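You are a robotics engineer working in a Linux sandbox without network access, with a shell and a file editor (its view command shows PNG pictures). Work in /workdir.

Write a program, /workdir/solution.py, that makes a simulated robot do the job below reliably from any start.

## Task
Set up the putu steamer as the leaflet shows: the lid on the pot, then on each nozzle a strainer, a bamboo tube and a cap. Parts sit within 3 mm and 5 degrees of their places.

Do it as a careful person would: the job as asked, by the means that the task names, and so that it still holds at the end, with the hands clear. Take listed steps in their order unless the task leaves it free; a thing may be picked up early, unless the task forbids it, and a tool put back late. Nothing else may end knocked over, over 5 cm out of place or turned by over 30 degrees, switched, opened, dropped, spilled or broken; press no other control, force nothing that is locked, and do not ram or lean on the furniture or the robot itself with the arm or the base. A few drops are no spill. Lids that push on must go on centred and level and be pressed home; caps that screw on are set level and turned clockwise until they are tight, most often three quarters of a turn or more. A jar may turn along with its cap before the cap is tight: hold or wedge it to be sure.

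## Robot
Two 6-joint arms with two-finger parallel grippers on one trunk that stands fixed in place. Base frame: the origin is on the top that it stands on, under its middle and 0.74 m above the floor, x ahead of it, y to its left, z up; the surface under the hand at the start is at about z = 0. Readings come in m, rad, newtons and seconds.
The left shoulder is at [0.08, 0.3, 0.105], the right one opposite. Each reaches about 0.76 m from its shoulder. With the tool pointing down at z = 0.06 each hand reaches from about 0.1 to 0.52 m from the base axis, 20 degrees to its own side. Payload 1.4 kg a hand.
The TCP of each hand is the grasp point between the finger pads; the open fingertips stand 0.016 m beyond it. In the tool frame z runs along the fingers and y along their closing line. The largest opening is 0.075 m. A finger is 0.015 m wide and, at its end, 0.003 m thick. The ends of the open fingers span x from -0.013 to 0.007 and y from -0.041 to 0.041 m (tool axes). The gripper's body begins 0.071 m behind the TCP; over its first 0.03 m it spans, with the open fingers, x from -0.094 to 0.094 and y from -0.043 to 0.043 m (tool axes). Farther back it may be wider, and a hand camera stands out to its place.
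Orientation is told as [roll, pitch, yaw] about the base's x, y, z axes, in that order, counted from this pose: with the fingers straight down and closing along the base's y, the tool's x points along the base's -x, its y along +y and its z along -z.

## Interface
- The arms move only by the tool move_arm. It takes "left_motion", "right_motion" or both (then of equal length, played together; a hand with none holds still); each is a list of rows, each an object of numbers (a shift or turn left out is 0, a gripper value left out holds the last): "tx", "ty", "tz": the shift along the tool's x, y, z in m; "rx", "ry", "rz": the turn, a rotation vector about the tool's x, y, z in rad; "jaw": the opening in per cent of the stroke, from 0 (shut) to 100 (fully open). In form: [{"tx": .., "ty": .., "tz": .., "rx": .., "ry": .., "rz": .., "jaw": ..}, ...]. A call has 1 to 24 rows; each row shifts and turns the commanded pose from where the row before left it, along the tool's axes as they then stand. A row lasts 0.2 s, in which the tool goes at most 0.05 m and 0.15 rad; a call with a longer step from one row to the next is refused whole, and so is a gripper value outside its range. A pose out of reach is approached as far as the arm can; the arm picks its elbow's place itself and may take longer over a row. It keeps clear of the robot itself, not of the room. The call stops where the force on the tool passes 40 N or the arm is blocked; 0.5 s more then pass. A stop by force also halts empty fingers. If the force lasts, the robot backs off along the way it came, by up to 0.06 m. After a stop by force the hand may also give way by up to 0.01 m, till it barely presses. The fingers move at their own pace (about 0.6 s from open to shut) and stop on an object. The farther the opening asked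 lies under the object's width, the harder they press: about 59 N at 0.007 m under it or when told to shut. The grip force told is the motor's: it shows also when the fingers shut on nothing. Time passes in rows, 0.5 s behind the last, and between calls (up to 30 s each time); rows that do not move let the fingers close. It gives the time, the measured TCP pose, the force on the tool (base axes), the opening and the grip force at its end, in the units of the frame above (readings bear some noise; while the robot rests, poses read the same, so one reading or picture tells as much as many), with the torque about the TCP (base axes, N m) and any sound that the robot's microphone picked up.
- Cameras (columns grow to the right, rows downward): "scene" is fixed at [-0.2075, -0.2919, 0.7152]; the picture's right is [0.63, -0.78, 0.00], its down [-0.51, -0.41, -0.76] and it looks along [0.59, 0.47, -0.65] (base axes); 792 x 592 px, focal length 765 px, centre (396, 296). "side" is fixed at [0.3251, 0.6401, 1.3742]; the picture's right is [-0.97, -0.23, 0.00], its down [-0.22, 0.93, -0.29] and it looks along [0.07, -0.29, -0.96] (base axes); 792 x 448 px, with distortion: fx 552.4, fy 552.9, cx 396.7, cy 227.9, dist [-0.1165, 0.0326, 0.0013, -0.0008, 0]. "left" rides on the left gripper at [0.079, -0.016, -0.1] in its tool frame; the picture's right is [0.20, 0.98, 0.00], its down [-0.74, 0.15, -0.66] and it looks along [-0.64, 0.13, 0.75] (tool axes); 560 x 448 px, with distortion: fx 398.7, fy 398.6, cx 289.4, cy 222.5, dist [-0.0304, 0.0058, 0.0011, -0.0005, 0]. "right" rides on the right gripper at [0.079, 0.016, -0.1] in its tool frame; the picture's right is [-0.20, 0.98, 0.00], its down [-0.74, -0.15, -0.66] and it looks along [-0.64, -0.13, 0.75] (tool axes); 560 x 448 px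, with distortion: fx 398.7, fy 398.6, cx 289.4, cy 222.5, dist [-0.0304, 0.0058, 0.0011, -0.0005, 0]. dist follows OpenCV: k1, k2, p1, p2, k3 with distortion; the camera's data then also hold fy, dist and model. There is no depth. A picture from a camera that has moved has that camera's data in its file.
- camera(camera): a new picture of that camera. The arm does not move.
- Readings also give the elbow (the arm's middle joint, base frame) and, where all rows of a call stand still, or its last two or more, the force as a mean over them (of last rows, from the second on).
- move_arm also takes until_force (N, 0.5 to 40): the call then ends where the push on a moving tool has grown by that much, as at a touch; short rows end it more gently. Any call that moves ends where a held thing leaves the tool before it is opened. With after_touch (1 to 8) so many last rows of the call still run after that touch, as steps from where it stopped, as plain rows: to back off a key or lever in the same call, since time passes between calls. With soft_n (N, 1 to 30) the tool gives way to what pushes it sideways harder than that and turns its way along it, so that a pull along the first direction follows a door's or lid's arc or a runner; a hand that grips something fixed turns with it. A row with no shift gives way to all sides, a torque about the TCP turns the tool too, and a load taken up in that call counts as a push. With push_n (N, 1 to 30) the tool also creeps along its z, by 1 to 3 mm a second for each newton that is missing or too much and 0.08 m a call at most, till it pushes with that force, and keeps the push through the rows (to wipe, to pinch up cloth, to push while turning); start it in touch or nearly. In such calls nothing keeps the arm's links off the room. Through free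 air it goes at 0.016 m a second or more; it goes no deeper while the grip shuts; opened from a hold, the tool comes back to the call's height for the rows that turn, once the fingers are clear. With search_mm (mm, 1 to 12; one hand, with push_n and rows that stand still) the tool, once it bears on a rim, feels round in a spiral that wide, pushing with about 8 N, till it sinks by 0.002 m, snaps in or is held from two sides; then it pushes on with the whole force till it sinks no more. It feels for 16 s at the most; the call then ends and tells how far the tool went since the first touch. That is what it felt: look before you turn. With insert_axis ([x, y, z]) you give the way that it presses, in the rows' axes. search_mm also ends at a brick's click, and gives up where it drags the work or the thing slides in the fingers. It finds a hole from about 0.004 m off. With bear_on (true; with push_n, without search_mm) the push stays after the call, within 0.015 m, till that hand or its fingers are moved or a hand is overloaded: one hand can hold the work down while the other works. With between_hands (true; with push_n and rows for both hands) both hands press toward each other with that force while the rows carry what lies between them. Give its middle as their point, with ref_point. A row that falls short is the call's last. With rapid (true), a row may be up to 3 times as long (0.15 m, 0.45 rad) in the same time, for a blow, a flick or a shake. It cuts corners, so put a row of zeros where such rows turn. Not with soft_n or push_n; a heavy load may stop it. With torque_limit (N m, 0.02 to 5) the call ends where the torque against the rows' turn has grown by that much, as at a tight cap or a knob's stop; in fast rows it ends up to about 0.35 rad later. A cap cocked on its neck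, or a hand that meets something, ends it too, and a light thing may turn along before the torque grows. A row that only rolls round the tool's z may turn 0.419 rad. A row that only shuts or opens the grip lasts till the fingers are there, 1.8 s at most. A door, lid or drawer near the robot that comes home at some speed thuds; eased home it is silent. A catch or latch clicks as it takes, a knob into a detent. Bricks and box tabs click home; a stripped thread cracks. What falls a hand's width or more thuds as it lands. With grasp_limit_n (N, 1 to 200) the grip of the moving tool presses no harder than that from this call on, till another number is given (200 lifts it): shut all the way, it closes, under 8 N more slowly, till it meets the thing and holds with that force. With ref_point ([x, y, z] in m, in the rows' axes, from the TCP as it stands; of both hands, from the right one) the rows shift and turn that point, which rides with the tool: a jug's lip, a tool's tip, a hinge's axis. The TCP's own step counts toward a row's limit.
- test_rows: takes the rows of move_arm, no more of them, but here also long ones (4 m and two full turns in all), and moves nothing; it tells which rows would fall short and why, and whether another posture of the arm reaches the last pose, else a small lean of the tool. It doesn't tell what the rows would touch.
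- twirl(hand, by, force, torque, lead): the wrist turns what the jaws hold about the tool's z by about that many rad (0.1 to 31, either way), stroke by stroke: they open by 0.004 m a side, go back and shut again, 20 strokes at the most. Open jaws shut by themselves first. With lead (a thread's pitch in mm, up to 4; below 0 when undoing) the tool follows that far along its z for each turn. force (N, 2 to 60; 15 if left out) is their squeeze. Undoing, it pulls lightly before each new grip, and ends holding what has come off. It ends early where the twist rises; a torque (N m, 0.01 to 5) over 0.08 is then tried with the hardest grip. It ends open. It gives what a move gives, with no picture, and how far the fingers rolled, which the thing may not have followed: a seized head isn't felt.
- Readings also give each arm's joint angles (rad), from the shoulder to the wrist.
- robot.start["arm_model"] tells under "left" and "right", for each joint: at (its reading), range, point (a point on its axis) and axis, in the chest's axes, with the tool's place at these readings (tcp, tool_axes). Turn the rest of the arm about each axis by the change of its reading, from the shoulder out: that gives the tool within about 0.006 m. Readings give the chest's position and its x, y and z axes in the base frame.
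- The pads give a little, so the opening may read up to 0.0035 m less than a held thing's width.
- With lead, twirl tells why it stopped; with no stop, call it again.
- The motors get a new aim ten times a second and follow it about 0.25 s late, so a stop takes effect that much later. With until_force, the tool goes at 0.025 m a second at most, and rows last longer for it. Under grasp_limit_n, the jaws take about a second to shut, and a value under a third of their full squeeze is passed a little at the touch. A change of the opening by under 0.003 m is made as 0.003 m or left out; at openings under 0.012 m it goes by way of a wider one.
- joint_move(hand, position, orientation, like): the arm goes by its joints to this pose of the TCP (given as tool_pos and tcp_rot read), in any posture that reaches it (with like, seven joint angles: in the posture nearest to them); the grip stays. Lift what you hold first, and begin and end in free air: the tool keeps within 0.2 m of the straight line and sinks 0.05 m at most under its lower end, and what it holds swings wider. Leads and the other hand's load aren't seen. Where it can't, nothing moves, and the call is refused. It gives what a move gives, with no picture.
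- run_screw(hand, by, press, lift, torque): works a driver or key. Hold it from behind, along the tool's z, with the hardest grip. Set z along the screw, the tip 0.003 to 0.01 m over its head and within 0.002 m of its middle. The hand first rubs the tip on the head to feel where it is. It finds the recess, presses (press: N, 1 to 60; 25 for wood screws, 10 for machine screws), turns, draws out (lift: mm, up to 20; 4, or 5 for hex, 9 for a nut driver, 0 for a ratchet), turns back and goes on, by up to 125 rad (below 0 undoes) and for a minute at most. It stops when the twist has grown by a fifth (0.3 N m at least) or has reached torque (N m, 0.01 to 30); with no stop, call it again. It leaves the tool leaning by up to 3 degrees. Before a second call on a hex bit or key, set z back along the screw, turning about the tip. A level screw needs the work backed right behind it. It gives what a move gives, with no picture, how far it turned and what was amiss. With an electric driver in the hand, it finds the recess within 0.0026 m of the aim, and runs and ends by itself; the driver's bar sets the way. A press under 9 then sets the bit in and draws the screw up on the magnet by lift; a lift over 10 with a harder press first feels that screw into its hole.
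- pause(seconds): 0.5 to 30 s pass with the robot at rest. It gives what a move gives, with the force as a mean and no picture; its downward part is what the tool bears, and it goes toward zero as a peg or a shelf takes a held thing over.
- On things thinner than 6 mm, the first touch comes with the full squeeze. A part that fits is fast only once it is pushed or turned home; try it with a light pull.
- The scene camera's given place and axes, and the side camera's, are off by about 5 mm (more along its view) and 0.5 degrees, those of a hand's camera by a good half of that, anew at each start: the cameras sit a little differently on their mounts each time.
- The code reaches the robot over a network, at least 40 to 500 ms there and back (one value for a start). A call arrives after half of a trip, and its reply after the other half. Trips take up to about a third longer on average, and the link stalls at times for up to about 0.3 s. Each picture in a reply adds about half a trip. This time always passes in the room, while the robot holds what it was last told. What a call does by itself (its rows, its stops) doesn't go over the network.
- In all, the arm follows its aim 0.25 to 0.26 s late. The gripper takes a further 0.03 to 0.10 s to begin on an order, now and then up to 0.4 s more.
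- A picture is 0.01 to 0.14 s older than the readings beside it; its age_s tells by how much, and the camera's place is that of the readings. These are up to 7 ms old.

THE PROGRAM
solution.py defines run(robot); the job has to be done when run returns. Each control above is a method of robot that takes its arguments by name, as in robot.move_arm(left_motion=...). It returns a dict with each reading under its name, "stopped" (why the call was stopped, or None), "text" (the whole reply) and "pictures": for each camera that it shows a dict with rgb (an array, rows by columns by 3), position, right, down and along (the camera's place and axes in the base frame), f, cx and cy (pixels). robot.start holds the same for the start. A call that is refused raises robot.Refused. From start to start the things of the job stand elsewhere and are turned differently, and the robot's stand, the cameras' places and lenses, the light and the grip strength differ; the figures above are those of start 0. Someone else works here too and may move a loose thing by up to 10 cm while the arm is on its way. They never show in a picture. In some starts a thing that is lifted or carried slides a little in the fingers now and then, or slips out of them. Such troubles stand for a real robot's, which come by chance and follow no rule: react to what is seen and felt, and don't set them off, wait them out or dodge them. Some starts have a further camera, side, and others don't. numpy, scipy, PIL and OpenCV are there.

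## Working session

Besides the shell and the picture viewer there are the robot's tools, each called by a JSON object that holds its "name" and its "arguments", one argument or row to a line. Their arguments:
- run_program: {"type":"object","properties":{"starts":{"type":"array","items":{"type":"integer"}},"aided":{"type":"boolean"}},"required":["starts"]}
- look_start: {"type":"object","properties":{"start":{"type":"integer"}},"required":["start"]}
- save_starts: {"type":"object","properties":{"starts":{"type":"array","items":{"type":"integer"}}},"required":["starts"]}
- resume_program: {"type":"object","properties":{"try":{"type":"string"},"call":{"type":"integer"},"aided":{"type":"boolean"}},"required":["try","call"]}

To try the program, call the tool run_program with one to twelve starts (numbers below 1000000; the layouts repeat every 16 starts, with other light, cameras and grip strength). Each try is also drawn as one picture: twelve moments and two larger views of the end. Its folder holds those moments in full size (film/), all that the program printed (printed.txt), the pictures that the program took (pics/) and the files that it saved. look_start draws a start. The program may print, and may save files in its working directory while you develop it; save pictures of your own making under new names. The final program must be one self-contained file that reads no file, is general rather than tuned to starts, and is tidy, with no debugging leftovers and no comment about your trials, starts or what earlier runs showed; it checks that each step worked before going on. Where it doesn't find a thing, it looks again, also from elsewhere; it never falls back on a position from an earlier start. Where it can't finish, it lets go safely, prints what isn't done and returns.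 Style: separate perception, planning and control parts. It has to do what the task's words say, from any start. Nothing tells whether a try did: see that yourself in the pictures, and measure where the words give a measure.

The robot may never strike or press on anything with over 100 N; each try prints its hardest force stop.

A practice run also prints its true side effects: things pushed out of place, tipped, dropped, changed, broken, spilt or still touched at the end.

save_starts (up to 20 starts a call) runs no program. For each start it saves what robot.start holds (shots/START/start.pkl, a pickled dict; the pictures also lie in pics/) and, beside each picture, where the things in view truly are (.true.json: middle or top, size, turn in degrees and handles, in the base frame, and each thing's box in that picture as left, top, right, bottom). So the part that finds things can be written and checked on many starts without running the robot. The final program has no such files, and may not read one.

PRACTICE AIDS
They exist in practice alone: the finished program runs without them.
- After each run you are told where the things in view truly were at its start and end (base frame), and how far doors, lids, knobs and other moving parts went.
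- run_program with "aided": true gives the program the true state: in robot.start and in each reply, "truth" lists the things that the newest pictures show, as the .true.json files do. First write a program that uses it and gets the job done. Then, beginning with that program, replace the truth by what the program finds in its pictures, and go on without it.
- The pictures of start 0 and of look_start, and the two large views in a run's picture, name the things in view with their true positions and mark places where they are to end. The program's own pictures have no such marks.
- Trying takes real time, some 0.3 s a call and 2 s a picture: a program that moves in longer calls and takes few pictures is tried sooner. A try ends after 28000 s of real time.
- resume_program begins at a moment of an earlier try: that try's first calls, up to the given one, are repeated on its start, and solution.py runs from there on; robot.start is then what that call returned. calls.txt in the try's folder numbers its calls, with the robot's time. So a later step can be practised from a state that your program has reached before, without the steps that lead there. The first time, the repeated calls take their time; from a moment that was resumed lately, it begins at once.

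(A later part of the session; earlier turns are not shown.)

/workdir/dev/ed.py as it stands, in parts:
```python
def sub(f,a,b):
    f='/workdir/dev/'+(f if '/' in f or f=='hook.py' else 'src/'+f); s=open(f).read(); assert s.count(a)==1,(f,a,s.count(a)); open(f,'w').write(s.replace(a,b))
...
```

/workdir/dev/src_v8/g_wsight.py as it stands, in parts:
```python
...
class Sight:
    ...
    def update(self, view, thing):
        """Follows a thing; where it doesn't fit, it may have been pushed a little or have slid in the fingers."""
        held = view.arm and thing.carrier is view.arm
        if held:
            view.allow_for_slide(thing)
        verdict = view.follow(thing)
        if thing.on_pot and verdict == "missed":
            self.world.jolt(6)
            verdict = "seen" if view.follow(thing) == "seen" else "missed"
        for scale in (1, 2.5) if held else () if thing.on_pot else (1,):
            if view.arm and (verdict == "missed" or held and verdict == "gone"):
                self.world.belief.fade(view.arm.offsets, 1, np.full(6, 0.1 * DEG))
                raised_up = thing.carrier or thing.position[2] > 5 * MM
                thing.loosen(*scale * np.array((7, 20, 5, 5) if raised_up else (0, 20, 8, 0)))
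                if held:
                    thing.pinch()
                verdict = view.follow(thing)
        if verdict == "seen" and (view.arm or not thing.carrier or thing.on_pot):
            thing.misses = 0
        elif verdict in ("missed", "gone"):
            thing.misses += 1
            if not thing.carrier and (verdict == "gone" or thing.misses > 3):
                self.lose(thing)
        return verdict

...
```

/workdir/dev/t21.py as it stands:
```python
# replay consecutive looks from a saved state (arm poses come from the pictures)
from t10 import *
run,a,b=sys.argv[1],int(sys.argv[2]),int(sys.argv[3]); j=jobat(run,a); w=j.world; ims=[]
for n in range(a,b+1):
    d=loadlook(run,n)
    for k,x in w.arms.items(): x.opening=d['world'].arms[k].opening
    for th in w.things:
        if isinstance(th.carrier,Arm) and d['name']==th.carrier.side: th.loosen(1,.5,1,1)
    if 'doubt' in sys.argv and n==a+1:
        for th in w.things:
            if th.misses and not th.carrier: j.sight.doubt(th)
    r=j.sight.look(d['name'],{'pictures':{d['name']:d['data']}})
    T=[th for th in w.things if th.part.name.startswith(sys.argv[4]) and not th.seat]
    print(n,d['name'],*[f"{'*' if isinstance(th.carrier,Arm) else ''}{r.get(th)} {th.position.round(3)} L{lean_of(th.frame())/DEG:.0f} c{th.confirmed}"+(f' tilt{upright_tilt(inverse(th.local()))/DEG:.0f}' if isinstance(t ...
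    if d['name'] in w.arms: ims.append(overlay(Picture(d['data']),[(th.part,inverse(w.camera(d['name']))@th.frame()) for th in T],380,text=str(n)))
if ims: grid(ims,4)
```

View /workdir/v/a.png

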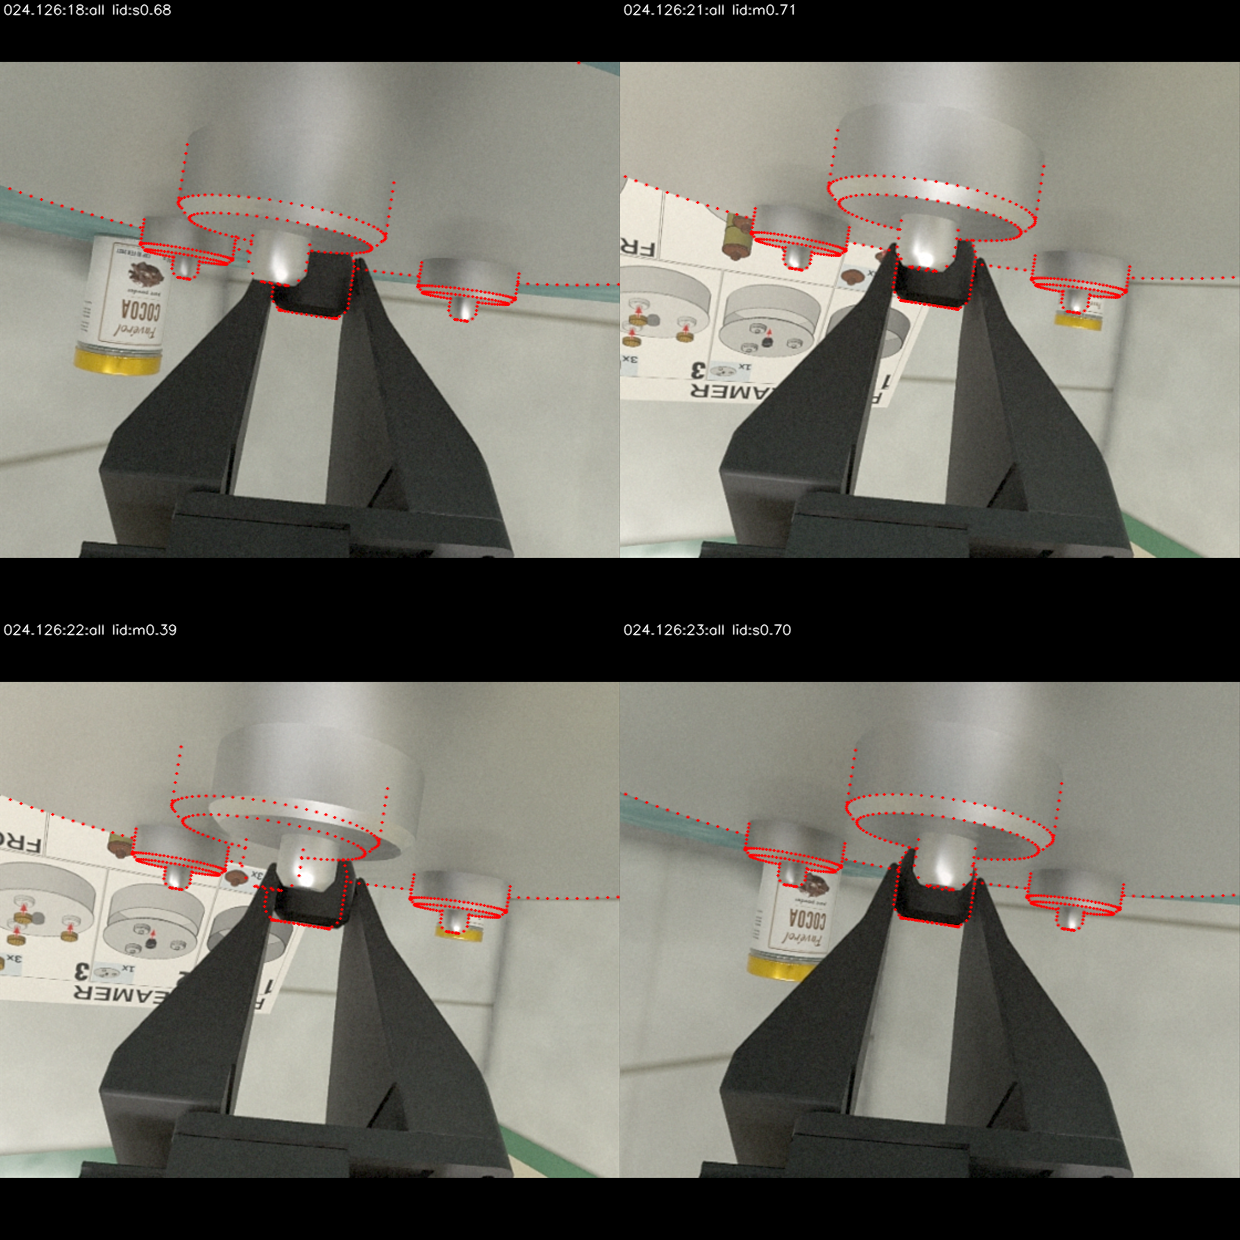

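```bash
cd /workdir/dev; python - <<'E'
from ed import *
sub('g_wsight.py',"for scale in (1, 2.5) if held else","for scale in (0.25, 1, 2.5) if held else")
E
python t21.py 024.126 21 23 lid; python t21.py 023.113 126 132 str; L=../runs/024_start145/log.txt; sed -n '40,100p' $L | cut -c1-170; echo ...; sed -n '385,470p' $L | cut -c1-170
```

```text
21 left *seen [0.382 0.192 0.089] L0 cTrue tilt50
22 left *seen [0.38  0.193 0.112] L1 cTrue tilt50
23 left *seen [0.714 0.353 0.016] L1 cTrue tilt50
126 left *seen [0.345 0.191 0.102] L0 cTrue tilt45
127 left *seen [0.346 0.192 0.101] L0 cTrue tilt45
128 left *seen [0.348 0.192 0.094] L12 cTrue tilt58
129 left *seen [0.365 0.193 0.098] L5 cTrue tilt56
130 left *seen [0.357 0.19  0.101] L3 cTrue tilt56
131 left *seen [0.357 0.193 0.129] L3 cTrue tilt56
132 left *seen [0.717 0.193 0.024] L7 cTrue tilt56
    c30 67s l m19 at[656.5 -1.0 39.2] t-0 err[8.0 -4.8 16.8] F[1 -0 1] gap0.0 
    c31 70s l m9 at[648.0 4.4 60.0] t-0 err[-0.9 0.2 -9.3] F[0 1 -0] gap0.0 
  #18 scene c32 0.5s tub:0.71 tub:0.79 tub:0.80 cap:0.74 cap:0.75 cap:0.64 str:0.95
  #19 side c33 0.5s pot:0.92 tub:0.66 tub:0.73 tub:0.76 cap:0.76 cap:0.77 str:0.89 str:0.94 NEW:lid[0.72 -0.05 0.00]
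    c34 75s l m15 at[621.5 52.8 82.1] t34 err[-1.1 -2.8 -1.9] F[-0 0 0] gap75.0 
    c35 79s l m15 at[571.9 90.0 124.1] t32 err[-0.3 -1.0 -2.6] F[-0 1 0] gap75.0 
  #20 left c36 0.7s lid:0.56 str:1.00 str:0.94s13
fill lid (cpu 22)
  #21 scene c37 0.4s lid:0.74 pot:0.83 tub:0.67 tub:0.76 tub:0.80 cap:0.77 cap:0.73 cap:0.64 str:0.95
  #22 side c38 0.3s lid:0.69 pot:0.97 tub:0.71 tub:0.72 tub:0.74 cap:0.76 cap:0.77 str:0.94
shifting_plan lid[0.719 -0.052 -0.000] (cpu 23)
rake lid[0.719 -0.052 -0.000] (cpu 24)
    c39 84s l m1 at[570.6 90.1 125.8] t32 err[-1.2 -0.3 0.0] F[1 -0 -1] gap0.0 
    c40 88s l m15 at[604.8 37.3 114.0] t31 err[-1.1 1.4 1.4] F[-0 0 1] gap0.0 
    c41 91s l m15 at[671.4 -12.2 65.0] t0 err[1.1 2.4 4.0] F[-1 1 -0] gap0.0 
  #23 left c42 0.3s lid:HIDDEN0.79x139
    c43 94s l m4 at[671.0 -12.1 62.2] t0 err[1.2 2.7 1.8] F[1 0 1] gap0.0 
  #24 left c44 0.4s lid:HIDDEN0.81x142
    c45 96s l m4 at[669.6 -12.8 59.5] t-0 err[-0.2 2.0 -0.9] F[1 0 0] gap0.0 
    c46 97s l m4 at[669.7 -14.1 61.6] t0 err[-0.1 0.7 1.2] F[-1 1 0] gap0.0 
    c47 100s l m12 at[672.4 -16.0 36.8] t-0 err[2.7 -1.2 13.3] F[0 0 1] gap0.0 
    c48 104s l m18 at[637.9 3.4 34.7] t-0 err[7.1 -4.3 11.2] F[1 -0 -0] gap0.0 
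    c49 107s l m9 at[631.2 6.8 64.0] t-0 err[0.3 -1.0 -6.4] F[1 0 -1] gap0.0 
  #25 scene c50 0.7s tub:0.72 tub:0.76 tub:0.81 cap:0.75 cap:0.76 cap:0.66 str:0.98
  #26 side c51 0.9s pot:0.92 tub:0.71 tub:0.70 tub:0.75 cap:0.75 cap:0.76 str:0.84 str:0.94 NEW:lid[0.71 -0.04 0.00]
    c52 114s l m18 at[447.1 53.2 137.3] t19 err[-0.2 -0.6 -2.5] F[1 -0 1] gap75.0 
  #27 left c53 0.7s lid:0.78 tub:0.85 str:0.99
fill lid (cpu 30)
  #28 scene c54 0.4s pot:0.83 tub:0.76 tub:0.78 tub:0.79 cap:0.74 cap:0.74 cap:0.63 str:0.95
  #29 side c55 0.3s lid:0.69 pot:0.92 tub:0.77 tub:0.64 tub:0.72 cap:0.73 cap:0.75 str:0.89 str:0.89
rest (cpu 30)
    c56 120s l m19 at[230.4 292.0 236.4] t31 err[-0.2 -1.9 0.8] F[0 -1 0] gap75.0 
    c57 124s r m13 at[241.9 -204.5 211.9] t24 err[-0.5 -1.3 1.4] F[-0 -0 -0] gap75.0 
    c58 128s r m13 at[189.5 -100.1 175.8] t19 err[-0.9 -2.0 1.2] F[1 -1 -0] gap75.0 
  #30 right c59 0.4s pot:HIDDEN0.84 tub:0.89 tub:0.85 tub:0.91 cap:0.76 cap:0.83 cap:0.75 str:0.93
    c60 134s r m22 at[365.6 -63.3 158.6] t17 err[-2.7 0.4 1.2] F[-1 -1 -1] gap75.0 
  #31 right c61 0.3s lid:0.72 tub:0.86 str:0.94s19 str:1.00
    c62 139s r m14 at[118.0 6.2 126.8] t3 err[0.8 1.6 -0.4] F[0 1 1] gap75.0 
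  #32 right c63 0.4s tub:0.79 tub:0.88 tub:0.85 cap:0.81 cap:0.75 cap:0.82
take lid[0.710 -0.041 -0.000] (cpu 35)
    c64 141s r m1 at[117.9 7.9 125.2] t3 err[-0.2 1.8 -0.7] F[1 0 1] gap48.1 
    c65 145s r m17 at[408.9 126.2 139.5] t40 err[-2.0 -0.5 2.0] F[-1 -1 -1] gap48.1 
    c66 149s r m17 at[677.5 -53.4 74.8] t55 err[-2.4 -0.6 2.5] F[-2 -1 -1] gap48.1 
  #33 right c67 0.3s lid:0.81 str:0.87
TROUBLE the planned grip on the lid doesn't fit any more
recover (cpu 35)
    c68 152s r m11 at[653.6 -64.4 128.4] t55 err[0.3 0.3 -3.9] F[2 1 -0] gap48.1 
  #34 right c69 0.1s
  #35 scene c70 0.9s lid:0.73 pot:0.72 tub:0.81 tub:0.80 tub:0.79 cap:0.70 cap:0.73 cap:0.67 str:0.99 str:0.98
  #36 side c71 1.3s lid:0.73 pot:0.92 tub:0.78 tub:0.73 tub:0.68 cap:0.81 cap:0.72 cap:0.71 str:0.94 str:0.98
fill lid (cpu 38)
  #37 scene c72 0.3s lid:0.71 pot:0.68 tub:0.80 tub:0.79 tub:0.77 cap:0.69 cap:0.73 cap:0.67 str:0.99 str:0.98
  #38 side c73 0.4s lid:0.74 pot:0.93 tub:0.80 tub:0.75 tub:0.71 cap:0.81 cap:0.73 cap:0.62 str:0.89 str:0.93
shifting_plan lid[0.710 -0.040 -0.000] (cpu 39)
rest (cpu 40)
    c74 161s r m14 at[482.6 -216.3 246.5] t44 err[3.1 2.7 0.7] F[2 1 0] gap48.1 
    c75 164s r m14 at[236.8 -303.6 240.0] t32 err[1.8 0.6 0.7] F[1 0 1] gap48.1 
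rake lid[0.710 -0.040 -0.000] (cpu 40)
    c76 166s l m1 at[230.8 294.0 236.1] t30 err[-0.7 -1.1 0.2] F[0 1 -0] gap0.0 
    c77 170s l m15 at[494.5 176.1 227.6] t26 err[-3.9 1.4 0.5] F[-0 0 -0] gap0.0 
    c78 174s l m15 at[660.2 -4.6 65.2] t0 err[-0.8 1.0 3.4] F[-1 0 -0] gap0.0 
...
    c313 509s l m1 at[432.1 250.4 138.5] t15 err[1.3 0.6 0.6] F[-2 0 -1] gap0.0 
    c314 513s l m15 at[626.2 249.3 140.2] t31 err[-3.1 -0.2 2.6] F[-2 1 -0] gap0.0 
    c315 516s l m15 at[775.3 185.8 44.2] t0 err[-0.1 1.9 2.7] F[-8 1 -1] gap0.0 
  #142 left c316 0.1s str:0.93s19
    c317 518s l m4 at[775.2 185.4 45.3] t0 err[-0.9 1.3 3.9] F[-3 1 0] gap0.0 
  #143 left c318 0.1s str:0.92s19
    c319 520s l m4 at[775.8 185.2 44.4] t0 err[-0.3 0.9 3.1] F[-0 -1 0] gap0.0 
    c320 521s l m4 at[776.3 184.8 44.1] t0 err[0.1 0.7 2.9] F[1 -0 -0] gap0.0 
    c321 523s l m4 at[775.8 185.0 38.7] t0 err[-0.4 1.0 -2.6] F[-4 1 0] gap0.0 
    c322 524s l m4 at[776.3 183.5 40.8] t0 err[0.1 -0.2 -0.4] F[-1 0 1] gap0.0 
    c323 527s l m10 at[777.0 183.3 19.1] t-0 err[0.9 -0.6 6.9] F[-2 1 2] gap0.0 
    c324 531s l m17 at[741.5 194.7 20.9] t-2 err[7.8 -4.9 8.9] F[3 -1 -0] gap0.0 
    c325 533s l m8 at[734.8 197.0 43.2] t-1 err[0.8 -2.9 -8.0] F[0 0 -2] gap0.0 
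  #144 scene c326 0.2s lid:0.76 tub:0.78 tub:0.80 tub:0.80 cap:0.75 cap:0.71 cap:0.65 str:0.88
  #145 side c327 0.2s lid:0.91 tub:0.81 tub:0.76 tub:0.71 cap:0.74 cap:0.69 cap:0.69 str:0.88
    c328 538s l m15 at[642.6 182.0 94.3] t31 err[0.6 2.1 -3.9] F[2 0 1] gap75.0 
    c329 541s l m15 at[511.2 159.1 179.1] t25 err[-0.2 1.5 -1.0] F[7 -2 4] gap75.0 
  #146 left c330 0.1s NEW:str[0.73 0.19 -0.00]
  #147 scene c331 0.2s lid:0.77 tub:0.80 tub:0.79 tub:0.81 cap:0.78 cap:0.77 cap:0.67 str:0.81
  #148 side c332 0.2s lid:1.00 tub:0.72 tub:0.74 tub:0.74 cap:0.76 cap:0.77
fill strainer (cpu 97)
  #149 scene c333 0.2s lid:0.78 tub:0.77 tub:0.77 tub:0.81 cap:0.75 cap:0.77 cap:0.67 str:0.78
  #150 side c334 0.2s lid:1.00 tub:0.73 tub:0.73 tub:0.69 cap:0.75 cap:0.76
shifting_plan strainer[0.733 0.194 -0.000] (cpu 97)
take strainer[0.733 0.194 -0.000] (cpu 99)
    c335 546s l m1 at[510.6 158.4 180.2] t25 err[-0.8 0.7 0.1] F[1 1 0] gap55.9 
    c336 550s l m14 at[708.9 198.2 54.5] t50 err[-0.9 -0.1 5.9] F[0 0 1] gap55.9 
  #151 left c337 0.1s str:0.98s12
    c338 552s l m5 at[707.5 199.8 48.5] t50 err[-1.2 -0.0 -0.0] F[-0 -1 -0] gap55.9 
    c339 554s l m7 at[720.7 197.8 24.7] t50 err[-2.1 1.0 3.5] F[-2 0 -0] gap55.9 
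  #152 left c340 0.1s str:0.86
    c341 556s l m4 at[720.9 197.0 22.3] t50 err[-1.1 0.4 4.2] F[0 -1 1] gap55.9 
    c342 557s l m4 at[721.5 197.2 19.5] t50 err[-0.4 0.5 1.5] F[-2 0 1] gap55.9 
    c343 559s l m1 at[722.2 197.5 16.6] t50 err[0.3 0.7 -1.3] F[-1 1 0] gap31.5 
    c344 561s l m8 at[722.0 198.5 35.2] t50 err[-0.1 0.8 -6.1] F[0 -1 -1] gap31.5 
  #153 left c345 0.3s str*:MISSED0.58 str*:0.52
lay strainer[0.731 0.197 0.013] spot[0.58 0.13 0.00]L0 (cpu 100)
TROUBLE the strainer can't be put down there as it lies in the fingers
recover (cpu 100)
    c346 564s l m7 at[723.8 198.4 51.0] t50 err[1.6 -0.1 1.3] F[3 -0 0] gap31.5 
  #154 left c347 0.2s str*:0.50
set_down strainer[0.732 0.197 0.028] (cpu 100)
lay strainer[0.732 0.197 0.028] spot[0.73 0.19 0.00]L10 (cpu 101)
    c348 566s l m4 at[722.3 197.6 38.4] t50 err[0.1 1.2 1.2] F[-2 0 -0] gap31.5 
  #155 left c349 0.2s str*:0.54
    c350 568s l m5 at[722.8 197.7 31.1] t50 err[0.5 1.4 3.6] F[3 0 1] gap31.5 
    c351 570s l m4 at[722.0 196.5 28.2] t50 err[-0.3 0.2 0.8] F[-4 1 -0] gap31.5 
    c352 571s l m6 at[722.3 196.8 24.0] t50 err[0.0 0.5 3.5] F[-1 0 -0] gap31.5 
    c353 572s l m1 at[722.9 196.6 24.6] t50 err[-1.8 0.6 -1.9] F[-1 0 0] gap44.4 
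    c354 574s l m7 at[709.6 199.1 48.8] t50 err[0.5 -0.5 -6.2] F[2 -0 0] gap44.4 
  #156 left c355 0.1s NEW:str[0.73 0.19 0.00]
  #157 scene c356 0.2s lid:0.74 tub:0.78 tub:0.78 tub:0.80 cap:0.77 cap:0.72 cap:0.69 str:0.85
  #158 side c357 0.2s lid:0.82 tub:0.80 tub:0.74 tub:0.71 cap:0.70 cap:0.69 cap:0.71 str:0.88
fill strainer (cpu 102)
  #159 scene c358 0.2s lid:0.74 tub:0.77 tub:0.82 tub:0.81 cap:0.77 cap:0.73 cap:0.67 str:0.86
  #160 side c359 0.2s lid:0.82 tub:0.81 tub:0.75 tub:0.75 cap:0.72 cap:0.69 cap:0.71 str:0.83
shifting_plan strainer[0.732 0.192 0.000] (cpu 102)
take strainer[0.732 0.192 0.000] (cpu 104)
    c360 579s l m4 at[708.9 198.6 46.4] t50 err[-0.2 1.4 -2.3] F[2 -1 -0] gap56.4 
  #161 left c361 0.1s str:0.96
    c362 581s l m4 at[707.8 199.0 43.4] t50 err[-1.3 2.2 -5.4] F[1 -0 -0] gap56.4 
    c363 582s l m4 at[708.5 197.8 47.6] t50 err[-0.6 1.1 -1.2] F[6 -1 1] gap56.4 
    c364 585s l m7 at[723.1 194.8 28.0] t50 err[0.2 1.3 6.6] F[-2 1 0] gap56.4 
  #162 left c365 0.1s str:0.90
    c366 587s l m5 at[723.8 194.2 27.6] t51 err[1.2 1.1 9.4] F[-0 0 1] gap56.4 
    c367 588s l m4 at[722.1 193.8 18.5] t50 err[-0.5 0.7 0.4] F[0 0 -0] gap56.4 
    c368 590s l m1 at[722.3 193.6 16.3] t50 err[-0.3 0.7 -1.6] F[1 0 1] gap31.3 
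    c369 592s l m8 at[721.6 193.5 39.6] t49 err[-0.6 0.0 -1.5] F[2 1 0] gap31.3 
  #163 left c370 0.2s str*:0.80
lay strainer[0.729 0.191 0.023] spot[0.58 0.13 0.00]L0 (cpu 104)
    c371 597s l m19 at[671.5 166.9 89.7] t46 err[0.1 1.8 -1.9] F[-1 -0 -0] gap31.3 
    c372 601s l m19 at[575.2 135.3 33.3] t49 err[-0.7 0.4 0.4] F[1 0 -0] gap31.3 
  #164 left c373 0.2s str*:0.80
    c374 603s l m5 at[576.1 134.7 29.3] t49 err[-0.0 0.3 6.3] F[-2 -0 1] gap31.3 
    c375 605s l m4 at[575.9 134.8 22.1] t49 err[-0.2 0.3 -0.8] F[-2 0 -0] gap31.3 
    c376 606s l m6 at[575.7 135.1 16.8] t49 err[-0.4 0.6 0.9] F[1 0 0] gap31.3 
    c377 608s l m1 at[575.7 134.8 16.8] t49 err[-1.5 1.3 -2.4] F[2 -0 1] gap44.4 
    c378 610s l m7 at[572.0 149.8 36.9] t48 err[-2.4 1.2 -10.3] F[-0 0 0] gap44.4 
  #165 left c379 0.1s
  #166 scene c380 0.2s lid:0.78 tub:0.78 tub:0.78 tub:0.80 cap:0.77 cap:0.74 cap:0.68 str:0.91
  #167 side c381 0.2s lid:0.80 tub:0.82 tub:0.71 tub:0.75 cap:0.74 cap:0.69 cap:0.74 str:0.96
    c382 615s l m16 at[493.8 279.8 129.7] t15 err[0.4 -1.7 2.5] F[0 0 1] gap75.0 
  #168 left c383 0.2s lid:HIDDEN0.78 str:0.96s19 NEW:str[0.58 0.12 0.00]
  #169 scene c384 0.2s lid:0.74x37 tub:0.74 tub:0.79 tub:0.81 cap:0.76 cap:0.79 cap:0.66 str:0.83 str:0.76
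  #170 side c385 0.2s lid:0.78x17 tub:0.76 tub:0.74 tub:0.74 cap:0.76 cap:0.74 cap:0.74 str:0.93 str:0.98
fill strainer (cpu 107)
```

```bash
cd /workdir/dev; cat src/h_plan.py
```

```text
# ======================================================================================================
# Planning
# ======================================================================================================

TABLE = "table"
TILTS = DEG * np.arange(-45, 56, 5)
HEADINGS = DEG * np.arange(-180, 180, 12)
ROOMY = 18 * MM
CRUISE = 0.095
RAKE = 45 * MM
AWKWARD, HANDY = 2.3, 2.9  # in terms of the worth of a grip, which is 3.4 at best
WALL = Solid(np.array(list(itertools.product((-1.5, 1.5), (0.12, 1), (-1, 2)))))  # behind the leaflet, in its frame
REST = np.array([0, -0.55, 1.8, 1.4, np.pi / 2, 0])

# A thing is taken with a grip and put on a target; with no grip it is raked.
Plan = collections.namedtuple("Plan", "planner thing grip target worth", defaults=(None, None, 0.0))


def grip_pose(heading, tilt):
    """The tool's pose when the ends of its pads close about the z axis and reach down to the origin."""
    on_axis = -3 + 8 * np.clip(tilt / (45 * DEG), -1, 1)
    above_lowest = np.maximum((7 - on_axis) * np.sin(tilt), (-13 - on_axis) * np.sin(tilt))
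    pad_end = MM * np.stack(np.broadcast_arrays(on_axis, 0, 16), axis=-1)
    return raised(pose(rotation=tool_rotation(heading, tilt)) @ pose(-pad_end), MM * above_lowest)


def upright_tilt(grip):
    """The tool's tilt at which a thing that it holds in this way stands upright."""
    return np.arctan2(-grip[..., 2, 0], -grip[..., 2, 2])


def backed_off(tool, handle):
    """The pose from which the open hand comes down on a part, and to which it leaves again."""
    way = [0, 0, 1] - tool[..., :3, 2]
    return shifted(tool, way / np.maximum(way[..., 2:], 1) * (handle.rise + 20 * MM))


def wide_opening(handle):
    return min(handle.width + 24 * MM, FULL_OPENING)


def narrow_opening(handle):
    return handle.width + 12 * MM


class Trouble(Exception):
    """A step can't be done, or didn't go as planned."""


class Seat:
    """Where a part belongs: a pose on the thing that carries it.

    depth: how far the part sinks from where it could first touch; around: what else it comes close to.
    """

    headings = HEADINGS

    def __init__(self, base, offset, depth, around=(), nozzle=None):
        self.base, self.offset, self.depth, self.nozzle = base, pose(offset), depth, nozzle
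        self.near = [base, *around]

    def frame(self):
        return self.base.frame() @ self.offset

    @property
    def place(self):
        return self.frame()[:3, 3]

    def tools(self, _part, grips, headings):
        """The tool's poses that put a part, held in these ways, on the seat."""
        return self.frame() @ standing([0, 0, 0], headings) @ grips

    def miss(self, thing):
        """The level shift from the seat to a thing, the thing's height above it, and its lean."""
        local = inverse(self.frame()) @ thing.frame()
        return self.frame()[:3, :2] @ local[:2, 3], local[2, 3], lean_of(local)

    def bears(self, thing):
        """Whether a thing sits in the seat."""
        aside, height, lean = self.miss(thing)
        if thing.part is LID:
            return np.linalg.norm(aside) < 15 * MM and abs(height) < 2.5 * MM and lean < 1.2 * DEG
        return np.linalg.norm(aside) < 5 * MM and abs(height) < 2.7 * MM and lean < 4 * DEG

    def expect(self, thing):
        """Supposes that a thing is at the seat, till a picture tells more."""
        frame = self.frame() @ standing([0, 0, 0], yaw_of(inverse(self.frame()) @ thing.frame()))
        thing.put(frame, spreads(3, 0.01 if thing.part.round else 5, 2.5, 3), self.base)

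    def accept(self, thing):
        """Counts a thing as placed."""
        thing.level(self.offset[2, 3])
        thing.seat, thing.misses = self, 0


class Spot:
    """A free place on the table, and the lean with which a part is to be put there."""

    near, depth = (TABLE,), 0.0

    def __init__(self, place, lean, headings=HEADINGS):
        self.place, self.lean, self.headings = place, lean, headings

    def tools(self, part, grips, headings):
        """The tool's poses that rest a part, held in these ways, on the spot or bring it as low as the fingers go."""
        first, second = (wrapped(upright_tilt(grips) + lean) for lean in (self.lean, -self.lean))
        turned = tool_rotation(headings, np.where(np.abs(first - 5 * DEG) < np.abs(second - 5 * DEG), first, second))
        tools = part.resting(self.place, turned @ inverse(grips)[..., :3, :3]) @ grips
        return raised(tools, np.maximum(2 * MM - carry(tools, FINGER_CORNERS[:4])[..., 2].min(axis=-1), 0))


class Planner:
    """Finds grips, viewpoints and ways for one arm that keep clear of all that is known."""

    def __init__(self, world, arm):
        self.world, self.arm = world, arm
        self.chance = np.random.default_rng(0)
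        self.whim = 0.0  # how far the choice of a grip may stray from the best, after setbacks
        self.failures = []  # the places at which this arm has failed since the job last got on

    def shuns(self, place):
        return sum(flat_distance(place, failure) < 15 * MM for failure in self.failures) >= 2

    def obstacles(self):
        """For each obstacle: its key, its shape, the pose of the room in its frame, and the margin to keep."""
        world = self.world
        found = [(thing, thing.part, inverse(thing.frame()), (3 if thing.confirmed else 20) * MM)
                 for thing in world.things if thing.carrier is not self.arm]
        found += [(arm, arm.beads(arm.parked), np.eye(4), 25 * MM)
                  for arm in world.arms.values() if arm is not self.arm]
        if world.leaflet is not None:
            found += [(shape, shape, inverse(world.leaflet), 12 * MM) for shape in (LEAFLET, WALL)]
        return found + [(None, Beads(STAND_BEADS), np.eye(4), 8 * MM)]

    def clearance(self, joints, opening, near=(), load=None, without=None):
        """The room to spare at each of many postures. The fingers may come close to the things in `near`, and
        a load (its part and its poses in the tool's frame) may touch them."""
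        centres, radii = self.arm.outline(joints, opening)
        index = np.arange(len(radii))
        fingers, hand = index < 2 * len(FINGER_BEADS), index < 2 * len(FINGER_BEADS) + len(self.arm.model.hand_beads)
        trunk = ~hand & (index < hand.sum() + 7)
        own = np.linalg.norm(centres[:, hand, None] - centres[:, None, trunk], axis=-1) - radii[trunk]
        least = (own.min(axis=-1) - radii[hand]).min(axis=-1) - MM * np.maximum(8 + 10 * np.abs(joints[:, 0]), 14)
        carried = np.zeros(len(radii), bool)
        if load:
            spheres = load[0].beads()
            extra = carry(self.arm.tool(joints) @ load[1], spheres[:, :3])
            own = np.linalg.norm(extra[:, :, None] - centres[:, None, trunk], axis=-1) - radii[trunk]
            least = np.minimum(least, (own.min(axis=-1) - spheres[:, 3]).min(axis=-1) - 5 * MM)
            centres, radii = np.concatenate([centres, extra], axis=1), np.r_[radii, spheres[:, 3]]
            fingers, trunk = np.pad(fingers, (0, len(spheres))), np.pad(trunk, (0, len(spheres)))
            carried = np.pad(carried, (0, len(spheres)), constant_values=True)
        centres, radii, fingers, carried = centres[:, ~trunk], radii[~trunk], fingers[~trunk], carried[~trunk]
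        gaps = [(TABLE, centres[..., 2] - radii, 2 * MM)]
        gaps += [(key, shape.distance(carry(frame, centres)) - radii, margin)
                 for key, shape, frame, margin in self.obstacles() if key is not without or key is None]
        for key, gap, margin in gaps:
            spare = gap - margin
            if key in near:
                spare = np.where(carried | fingers & (gap > -0.5 * MM), np.inf, spare)
            least = np.minimum(least, spare.min(axis=-1))
        return least

    def worth(self, tools, opening, **options):
        """How good each of many rows of tool poses is for the arm: negative where it can't or mustn't take them."""
        joints = self.arm.solve(tools)
        leeway = self.arm.model.leeway(joints).min(axis=-1)
        scores = np.full(len(tools), -1.0)
        good = leeway > 0.03
        if good.any():
            if options.get("load"):
                part, grips = options["load"]
                grips = np.broadcast_to(grips, (len(tools), 4, 4))[good]
                options["load"] = part, np.repeat(grips, tools.shape[1], axis=0)
            room = self.clearance(joints[good].reshape(-1, 6), opening, **options).reshape(good.sum(), -1).min(axis=1)
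            turned = np.abs(joints[good, 0, 4] - np.pi / 2) + 0.5 * np.abs(joints[good, 0, 5])
            scores[good] = np.where(room < 0, -1, 0.5 + np.sqrt(np.clip(room / ROOMY, 0, 1))
                                    + np.sqrt(np.minimum(leeway[good] / 0.35, 1)) - 0.15 * turned)
        return scores

    def placings(self, thing, handle, target, grips, headings):
        """Tool poses that put a thing, held in these ways, on a seat or a spot, and their worth."""
        tools = target.tools(thing.part, grips, headings)
        options = dict(near=target.near, without=thing)
        going = self.worth(np.stack([tools, raised(tools, target.depth + 15 * MM)], axis=1), handle.width,
                           load=(thing.part, inverse(grips)), **options)
        leaving = self.worth(np.stack([tools, backed_off(tools, handle)], axis=1), narrow_opening(handle), **options)
        return tools, np.minimum(going, leaving)

    def pickings(self, thing, grips):
        """The worth of taking a thing from where it is in these ways; the camera should keep it in sight."""
        tools = thing.frame() @ grips
        start = backed_off(tools, thing.handle)
        way = np.stack([tools, blend(tools, start, 0.5), start, raised(tools, 25 * MM)], axis=1)
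        near = [TABLE] + [other for other in self.world.things
                          if other.part.distance(carry(inverse(other.frame()), thing.position)) < 12 * MM]
        scores = self.worth(way, wide_opening(thing.handle), near=near)
        scores[self.worth(raised(start, 35 * MM)[:, None], wide_opening(thing.handle)) < 0] = -1
        top = thing.position + [0, 0, 2 * thing.part.depth(thing.frame())]
        for poses, gain in ((start, 0.6), (tools, 0.3)):
            lenses, blocked = (poses @ self.arm.lens())[:, :3, 3], np.zeros(len(grips), bool)
            for shape, frame in self.world.bodies(near):
                blocked |= shape.hides(carry(inverse(frame), lenses), carry(inverse(frame), top), 8 * MM)
            scores += gain * (~blocked & (scores > 0))
        return scores

    @staticmethod
    def grips(thing):
        """The ways to hold a thing, as poses of the tool in its frame; the closing line crosses the thing's axis."""
        headings, tilts = (values.ravel() for values in np.meshgrid(HEADINGS, TILTS))
        if not thing.fallen:
            return raised(grip_pose(headings, tilts), thing.handle.height)
        frame = thing.frame()
        square = np.abs(np.sin(headings) * np.sin(lean_of(frame))) < 0.1
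        ends = carry(frame, [0, 0, thing.handle.height])
        ends[2] = max(ends[2] - 10 * MM, thing.position[2] + 2.5 * MM)
        level = inverse(frame) @ shifted(grip_pose(headings[square] + bearing(frame[:3, 2]), tilts[square]), ends)
        sways = (0, -14 * DEG, 14 * DEG) if thing.on_side else (0,)
        return np.concatenate([standing([0, 0, 0], sway) @ level for sway in sways])

    def plan(self, thing, targets, steep=False):
        """The plan with the best grip for taking a thing and putting it on the first target that allows one; or
        None. A grip that is too steep for a good view of a seat is left out, unless it is allowed."""
        grips = self.grips(thing)
        if any(isinstance(target, Seat) for target in targets) and not steep:
            grips = grips[upright_tilt(grips) < thing.part.steepest]
        taking = self.pickings(thing, grips)
        grips, taking = grips[taking > 0], taking[taking > 0]
        if not len(grips) or self.shuns(thing.position):
            return None
        slant = np.arccos(-(thing.frame() @ grips)[:, 2, 2].clip(-1, 1))
        taking += self.whim * self.chance.random(len(grips)) - 0.8 * slant
        _, examples, kind = np.unique(np.rint(upright_tilt(grips) / (5 * DEG)), return_index=True, return_inverse=True)
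        for target in [target for target in targets if not self.shuns(target.place)]:
            headings = np.tile(target.headings, len(examples))
            held = np.repeat(grips[examples], len(target.headings), axis=0)
            putting = self.placings(thing, thing.handle, target, held, headings)[1]
            putting = putting.reshape(len(examples), -1).max(axis=1)
            if putting.max() > 0:
                scores = np.where(putting[kind] > 0, taking + putting[kind], -np.inf)
                return Plan(self, thing, grips[scores.argmax()], target, scores.max())
        return None

    def ease(self, thing):
        """How well a standing thing could be taken once the steamer is built up, in a grip that suits its top."""
        grips = self.grips(thing)
        with self.world.built_up(thing):
            return self.pickings(thing, grips[np.abs(upright_tilt(grips) - 30 * DEG) < 7 * DEG]).max()

    def room_for(self, thing, places):
        """The gap that a thing would leave to all others at these places on the table."""
        shapes = self.world.bodies([thing]) + [(Beads(STAND_BEADS), np.eye(4))]
        gaps = [shape.distance(carry(inverse(frame), places * [1, 1, 0] + [0, 0, 0.01])) for shape, frame in shapes]
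        return np.min(gaps, axis=0) - thing.part.radius

    def free_places(self, thing, toward):
        """Free places for a thing, the nearest to a point first. They lie among the places where things have
        stood, and so on the table top."""
        hull = ConvexHull(np.array(self.world.footprints)[:, :2], qhull_options="QJ").equations
        places = SEARCH_GRID[(SEARCH_GRID[:, :2] @ hull[:, :2].T + hull[:, 2]).max(axis=1) < 0] * [1, 1, 0]
        room = self.room_for(thing, places)
        order = np.argsort(np.linalg.norm(places - toward, axis=1) - 3 * np.minimum(room, 0.06))
        return places[order[room[order] > 15 * MM]]

    def handiness(self, thing, places):
        """How well a thing could be taken at some places: with room around it, and not too far from an arm."""
        reach = np.min([np.linalg.norm((places - arm.model.origin)[..., :2], axis=-1)
                        for arm in self.world.arms.values()], axis=0)
        return (np.minimum(self.room_for(thing, places), 0.09 if thing.fallen else 0.06)
                - np.maximum(np.abs(reach - 0.35) - (0.1 if thing.fallen else 0.2), 0))

    def raking(self, thing):
        """Four poses in which the shut fingers come down beside a thing and move it to a handier place; or None."""
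        part, frame = thing.part, thing.frame()
        if thing.on_side and not part.round or self.shuns(thing.position):
            return None
        hook, heading, tilt, sway, roll = (values.ravel() for values in np.meshgrid(
            np.arange(len(part.hooks)), DEG * np.arange(0, 360, 10), DEG * np.arange(-54, 55, 6),
            DEG * np.arange(-50, 51, 25), [-np.pi / 2, np.pi / 2]))
        behind = carry(standing([0, 0, 0], heading), [1, 0, 0])
        rotations = turn(sway[:, None] * behind) @ tool_rotation(heading, tilt) @ turn_about(2, roll)
        rims = carry(standing(thing.position, yaw_of(frame)), part.hooks[:, [0, 1, 3]])[hook]
        reach, slack, up = part.hooks[hook, 2], np.zeros(len(hook)), np.array([0, 0, 1])
        if thing.on_side:
            # Fingers that lean over the thing start farther out; those that lean away may get into its hollow.
            slope = (rotations[:, :, 2] * behind).sum(axis=1) / np.minimum(rotations[:, 2, 2], -0.5)
            reach, slack = part.extent(frame, behind), np.maximum(-slope, 0) * (2 * part.depth(frame) - rims[:, 2])
            up = up + np.maximum(slope, 0)[:, None] * behind
        tools = pose(rims + (reach + slack + 7 * MM)[:, None] * behind, rotations) @ pose(MM * np.array([3, 0, -16]))
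        goals, drawn = thing.position - RAKE * behind, shifted(tools, -(RAKE + slack)[:, None] * behind)
        gains = (self.handiness(thing, goals) - self.handiness(thing, thing.position)) / RAKE
        useful = (gains > 0.15) & (self.room_for(thing, goals) > 5 * MM) & (rotations[:, 2, 2] < -0.55)
        over = max(2 * part.depth(frame) - 10 * MM, 20 * MM) if thing.on_side else 20 * MM
        ways = np.stack([raised(tools, over), tools, drawn, shifted(drawn, (over + 10 * MM) * up)], axis=1)[useful]
        scores = np.minimum(self.worth(ways[:, :2], 0.0, near=[TABLE, thing]),
                            self.worth(ways[:, 2:], 0.0, near=[TABLE], without=thing))
        if scores.max(initial=-1) < 0:
            return None
        lengthwise = np.abs(behind @ frame[:3, 2])
        merits = scores + (gains + 2 * lengthwise - 2 * np.abs(tilt) - 2 * np.abs(sway))[useful]
        return ways[np.argmax(np.where(scores > 0, merits, -np.inf))]

    def retreat(self):
        """A pose a little above the tool's and towards the arm's foot, and aside if the leaflet is close."""
        arm, tool, leaflet = self.arm, self.arm.tool(), self.world.leaflet
        headings = bearing(arm.model.origin - tool[:3, 3]) + DEG * np.array([0, -30, 30])
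        ends = shifted(tool, carry(standing([0, 0, 0], headings), [0.07, 0, 0.04]))
        if leaflet is None:
            return ends[0]
        centres, radii = arm.outline(arm.solve(blend(tool, ends, 0.5)), arm.opening)
        room = (LEAFLET.distance(carry(inverse(leaflet), centres)) - radii).min(axis=1)
        return ends[np.minimum(room, ROOMY).argmax()]

    def viewpoint(self, targets, weights):
        """The posture, well above the table, from which the hand's camera best sees some points, and how well
        it sees each of them."""
        arm, count = self.arm, 4000
        swing, out = self.chance.uniform(-1.5, 1.5, count), self.chance.uniform(0.15, 0.6, count)
        places = np.c_[out * np.cos(swing), out * np.sin(swing), self.chance.uniform(0.02, 0.22, count)]
        joints = arm.solve(pose(arm.model.origin + places, tool_rotation(swing + self.chance.normal(0, 0.6, count),
                                                                         self.chance.uniform(-0.1, 0.8, count))))
        joints = joints[arm.model.leeway(joints) > 0.1]
        cameras = arm.tool(joints) @ arm.lens()
        seen = carry(inverse(cameras), targets)
        distance = np.linalg.norm(seen, axis=-1)
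        slant = np.abs(seen[..., :2]) / np.maximum(seen[..., 2:], 1e-3) / [0.62, 0.48]
        steepness = (cameras[:, None, 2, 3] - targets[:, 2]) / distance
        quality = (np.clip(4 * (1 - slant.max(axis=-1)), 0, 1) * np.clip(4 * (steepness - 0.3), 0, 1)
                   * np.clip((0.6 - distance) / 0.3, 0, 1))
        effort = 1 - 0.04 * np.abs(joints - arm.joints).sum(axis=1)
        best = np.argsort(-quality @ weights * effort)[:400]
        best = best[(self.clearance(joints[best], arm.opening) > ROOMY)
                    & (self.headroom(joints[best], arm.opening) > CRUISE + 10 * MM)][:30]
        scores = []
        for index in best:
            covers = [(shape, arm.tool(joints[index])) for shape in arm.model.fingers(arm.opening) + [PALM]]
            for shape, frame in covers + self.world.bodies():
                points, eye = carry(inverse(frame), targets), carry(inverse(frame), cameras[index, :3, 3])
                quality[index] *= ~shape.hides(points, eye, 5 * MM) | (shape.distance(points) < 6 * MM)
            scores.append(quality[index] @ weights * effort[index])
        if max(scores, default=0) <= 0:
            raise Trouble(f"the {arm.side} hand finds no place to look from")
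        return joints[best[np.argmax(scores)]], quality[best[np.argmax(scores)]]

    def headroom(self, joints, opening, load=None):
        """How high the hand and its load are above the table at each of many postures."""
        centres, radii = self.arm.outline(joints, opening)
        least = (centres[..., 2] - radii)[:, :2 * len(FINGER_BEADS) + len(self.arm.model.hand_beads)].min(axis=1)
        return np.minimum(least, (self.arm.tool(joints) @ load[1])[:, 2, 3]) if load else least

    def route(self, goal, opening):
        """Postures from the present one to a goal between which the joints can move evenly, and whether the
        way is roomy. The hand climbs over the work and keeps its distance, as far as there is such a way."""
        held = self.world.held(self.arm)
        load = held and (held.part, held.local())
        ends = np.array([self.arm.joints, goal])
        rooms, heights = self.clearance(ends, opening, load=load), self.headroom(ends, opening, load)
        tips = self.arm.tool(ends)[:, :3, 3]

        def clear(joints, climb, widening):
            away = self.arm.tool(joints)[:, None, :3, 3] - tips
            floor = heights - 5 * MM + climb * np.maximum(np.linalg.norm(away[..., :2], axis=-1) - 0.04, 0)
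            wanted = np.minimum(rooms, widening * ROOMY) - 3 * MM + 0.2 * widening * np.linalg.norm(away, axis=-1)
            return ((self.headroom(joints, opening, load) >= np.minimum(floor.min(axis=1), CRUISE))
                    & (self.clearance(joints, opening, load=load) >= np.minimum(wanted.min(axis=1), widening * ROOMY)))

        for demands in ((1.0, 1.0), (1.0, 1.0), (0.0, 1.0), (0.0, 0.25), (0.0, 0.25)):
            postures = shortest_way(np.vstack([ends, self.waypoints(*ends)]), lambda joints: clear(joints, *demands))
            if postures is not None:
                return postures, demands[1] == 1
        raise Trouble(f"the {self.arm.side} arm finds no clear way")

    def waypoints(self, start, goal):
        """Postures above, around and between two others."""
        found, count = [], 50
        for posture in (start, (start + goal) / 2, goal):
            tool = self.arm.tool(posture)
            rises = self.chance.uniform(0.01, 0.2, (count, 1))
            shifts = rises * ([0, 0, 1] + self.chance.normal(size=(count, 3)) * 0.4)
            turns = 4 * rises * self.chance.random((count, 1)) * -tool[:3, 1] * self.chance.integers(2, size=(count, 1))
            found += [self.arm.solve(pose(tool[:3, 3] + shifts, turn(turns) @ tool[:3, :3])),
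                      self.arm.solve(raised(tool, rises[:6, 0])),
                      posture + self.chance.normal(size=(count, 6)) * 2.5 * rises]
        joints = np.vstack(found)
        joints = joints[self.arm.model.leeway(joints) > 0.05]
        return joints[self.arm.tool(joints)[:, 2, 2] < -0.15]


def shortest_way(nodes, clear):
    """A way from the first of some postures to the second by way of others, or None; `clear` tests postures."""
    @functools.cache
    def passable(first, last):
        count = 3 + int(np.abs(nodes[last] - nodes[first]).max() / 0.03)
        return clear(np.linspace(nodes[first], nodes[last], count)).all()

    if passable(0, 1):
        return nodes[:2]
    nodes = nodes[clear(nodes) | (np.arange(len(nodes)) < 2)]
    lengths = cdist(*[nodes * [1.5, 1.5, 1.2, 0.7, 0.6, 0.4]] * 2)
    costs = 0.05 + lengths + 0.5 * lengths ** 2
    for _ in range(200):
        totals, onward = dijkstra(costs, indices=1, return_predecessors=True)
        if np.isinf(totals[0]):
            break
        way = [0]
        while way[-1] != 1:
            way.append(onward[way[-1]])
        blocked = [pair for pair in zip(way, way[1:]) if not passable(*pair)]
        if not blocked:
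            short = [0]
            while short[-1] != 1:
                short.append(next(node for node in way[::-1] if passable(short[-1], node)))
            return nodes[short]
        for first, last in blocked:
            costs[first, last] = costs[last, first] = 0
    return None
```

```bash
cd /workdir/dev; python t21.py 023.113 126 132 str >/dev/null; cp ../v/a.png ../v/b.png; sed -i 's/(0.25, 1, 2.5) if held/(1, 2.5) if held/' src/g_wsight.py; python t21.py 023.113 126 132 str; sed -i 's/(1, 2.5) if held/(0.25, 1, 2.5) if held/' src/g_wsight.py; python -c "
import cv2,numpy as np
a=cv2.imread('../v/a.png');b=cv2.imread('../v/b.png');cv2.imwrite('../v/a.png',cv2.resize(np.vstack([b,a]),None,fx=.8,fy=.8))"
```

```text
126 left *seen [0.345 0.191 0.102] L0 cTrue tilt45
127 left *seen [0.346 0.192 0.101] L0 cTrue tilt45
128 left *seen [0.354 0.188 0.081] L12 cTrue tilt59
129 left *seen [0.371 0.186 0.086] L3 cTrue tilt60
130 left *seen [0.354 0.187 0.088] L5 cTrue tilt60
131 left *seen [0.354 0.196 0.12 ] L15 cTrue tilt74
132 left *seen [0.712 0.195 0.016] L24 cTrue tilt74
```

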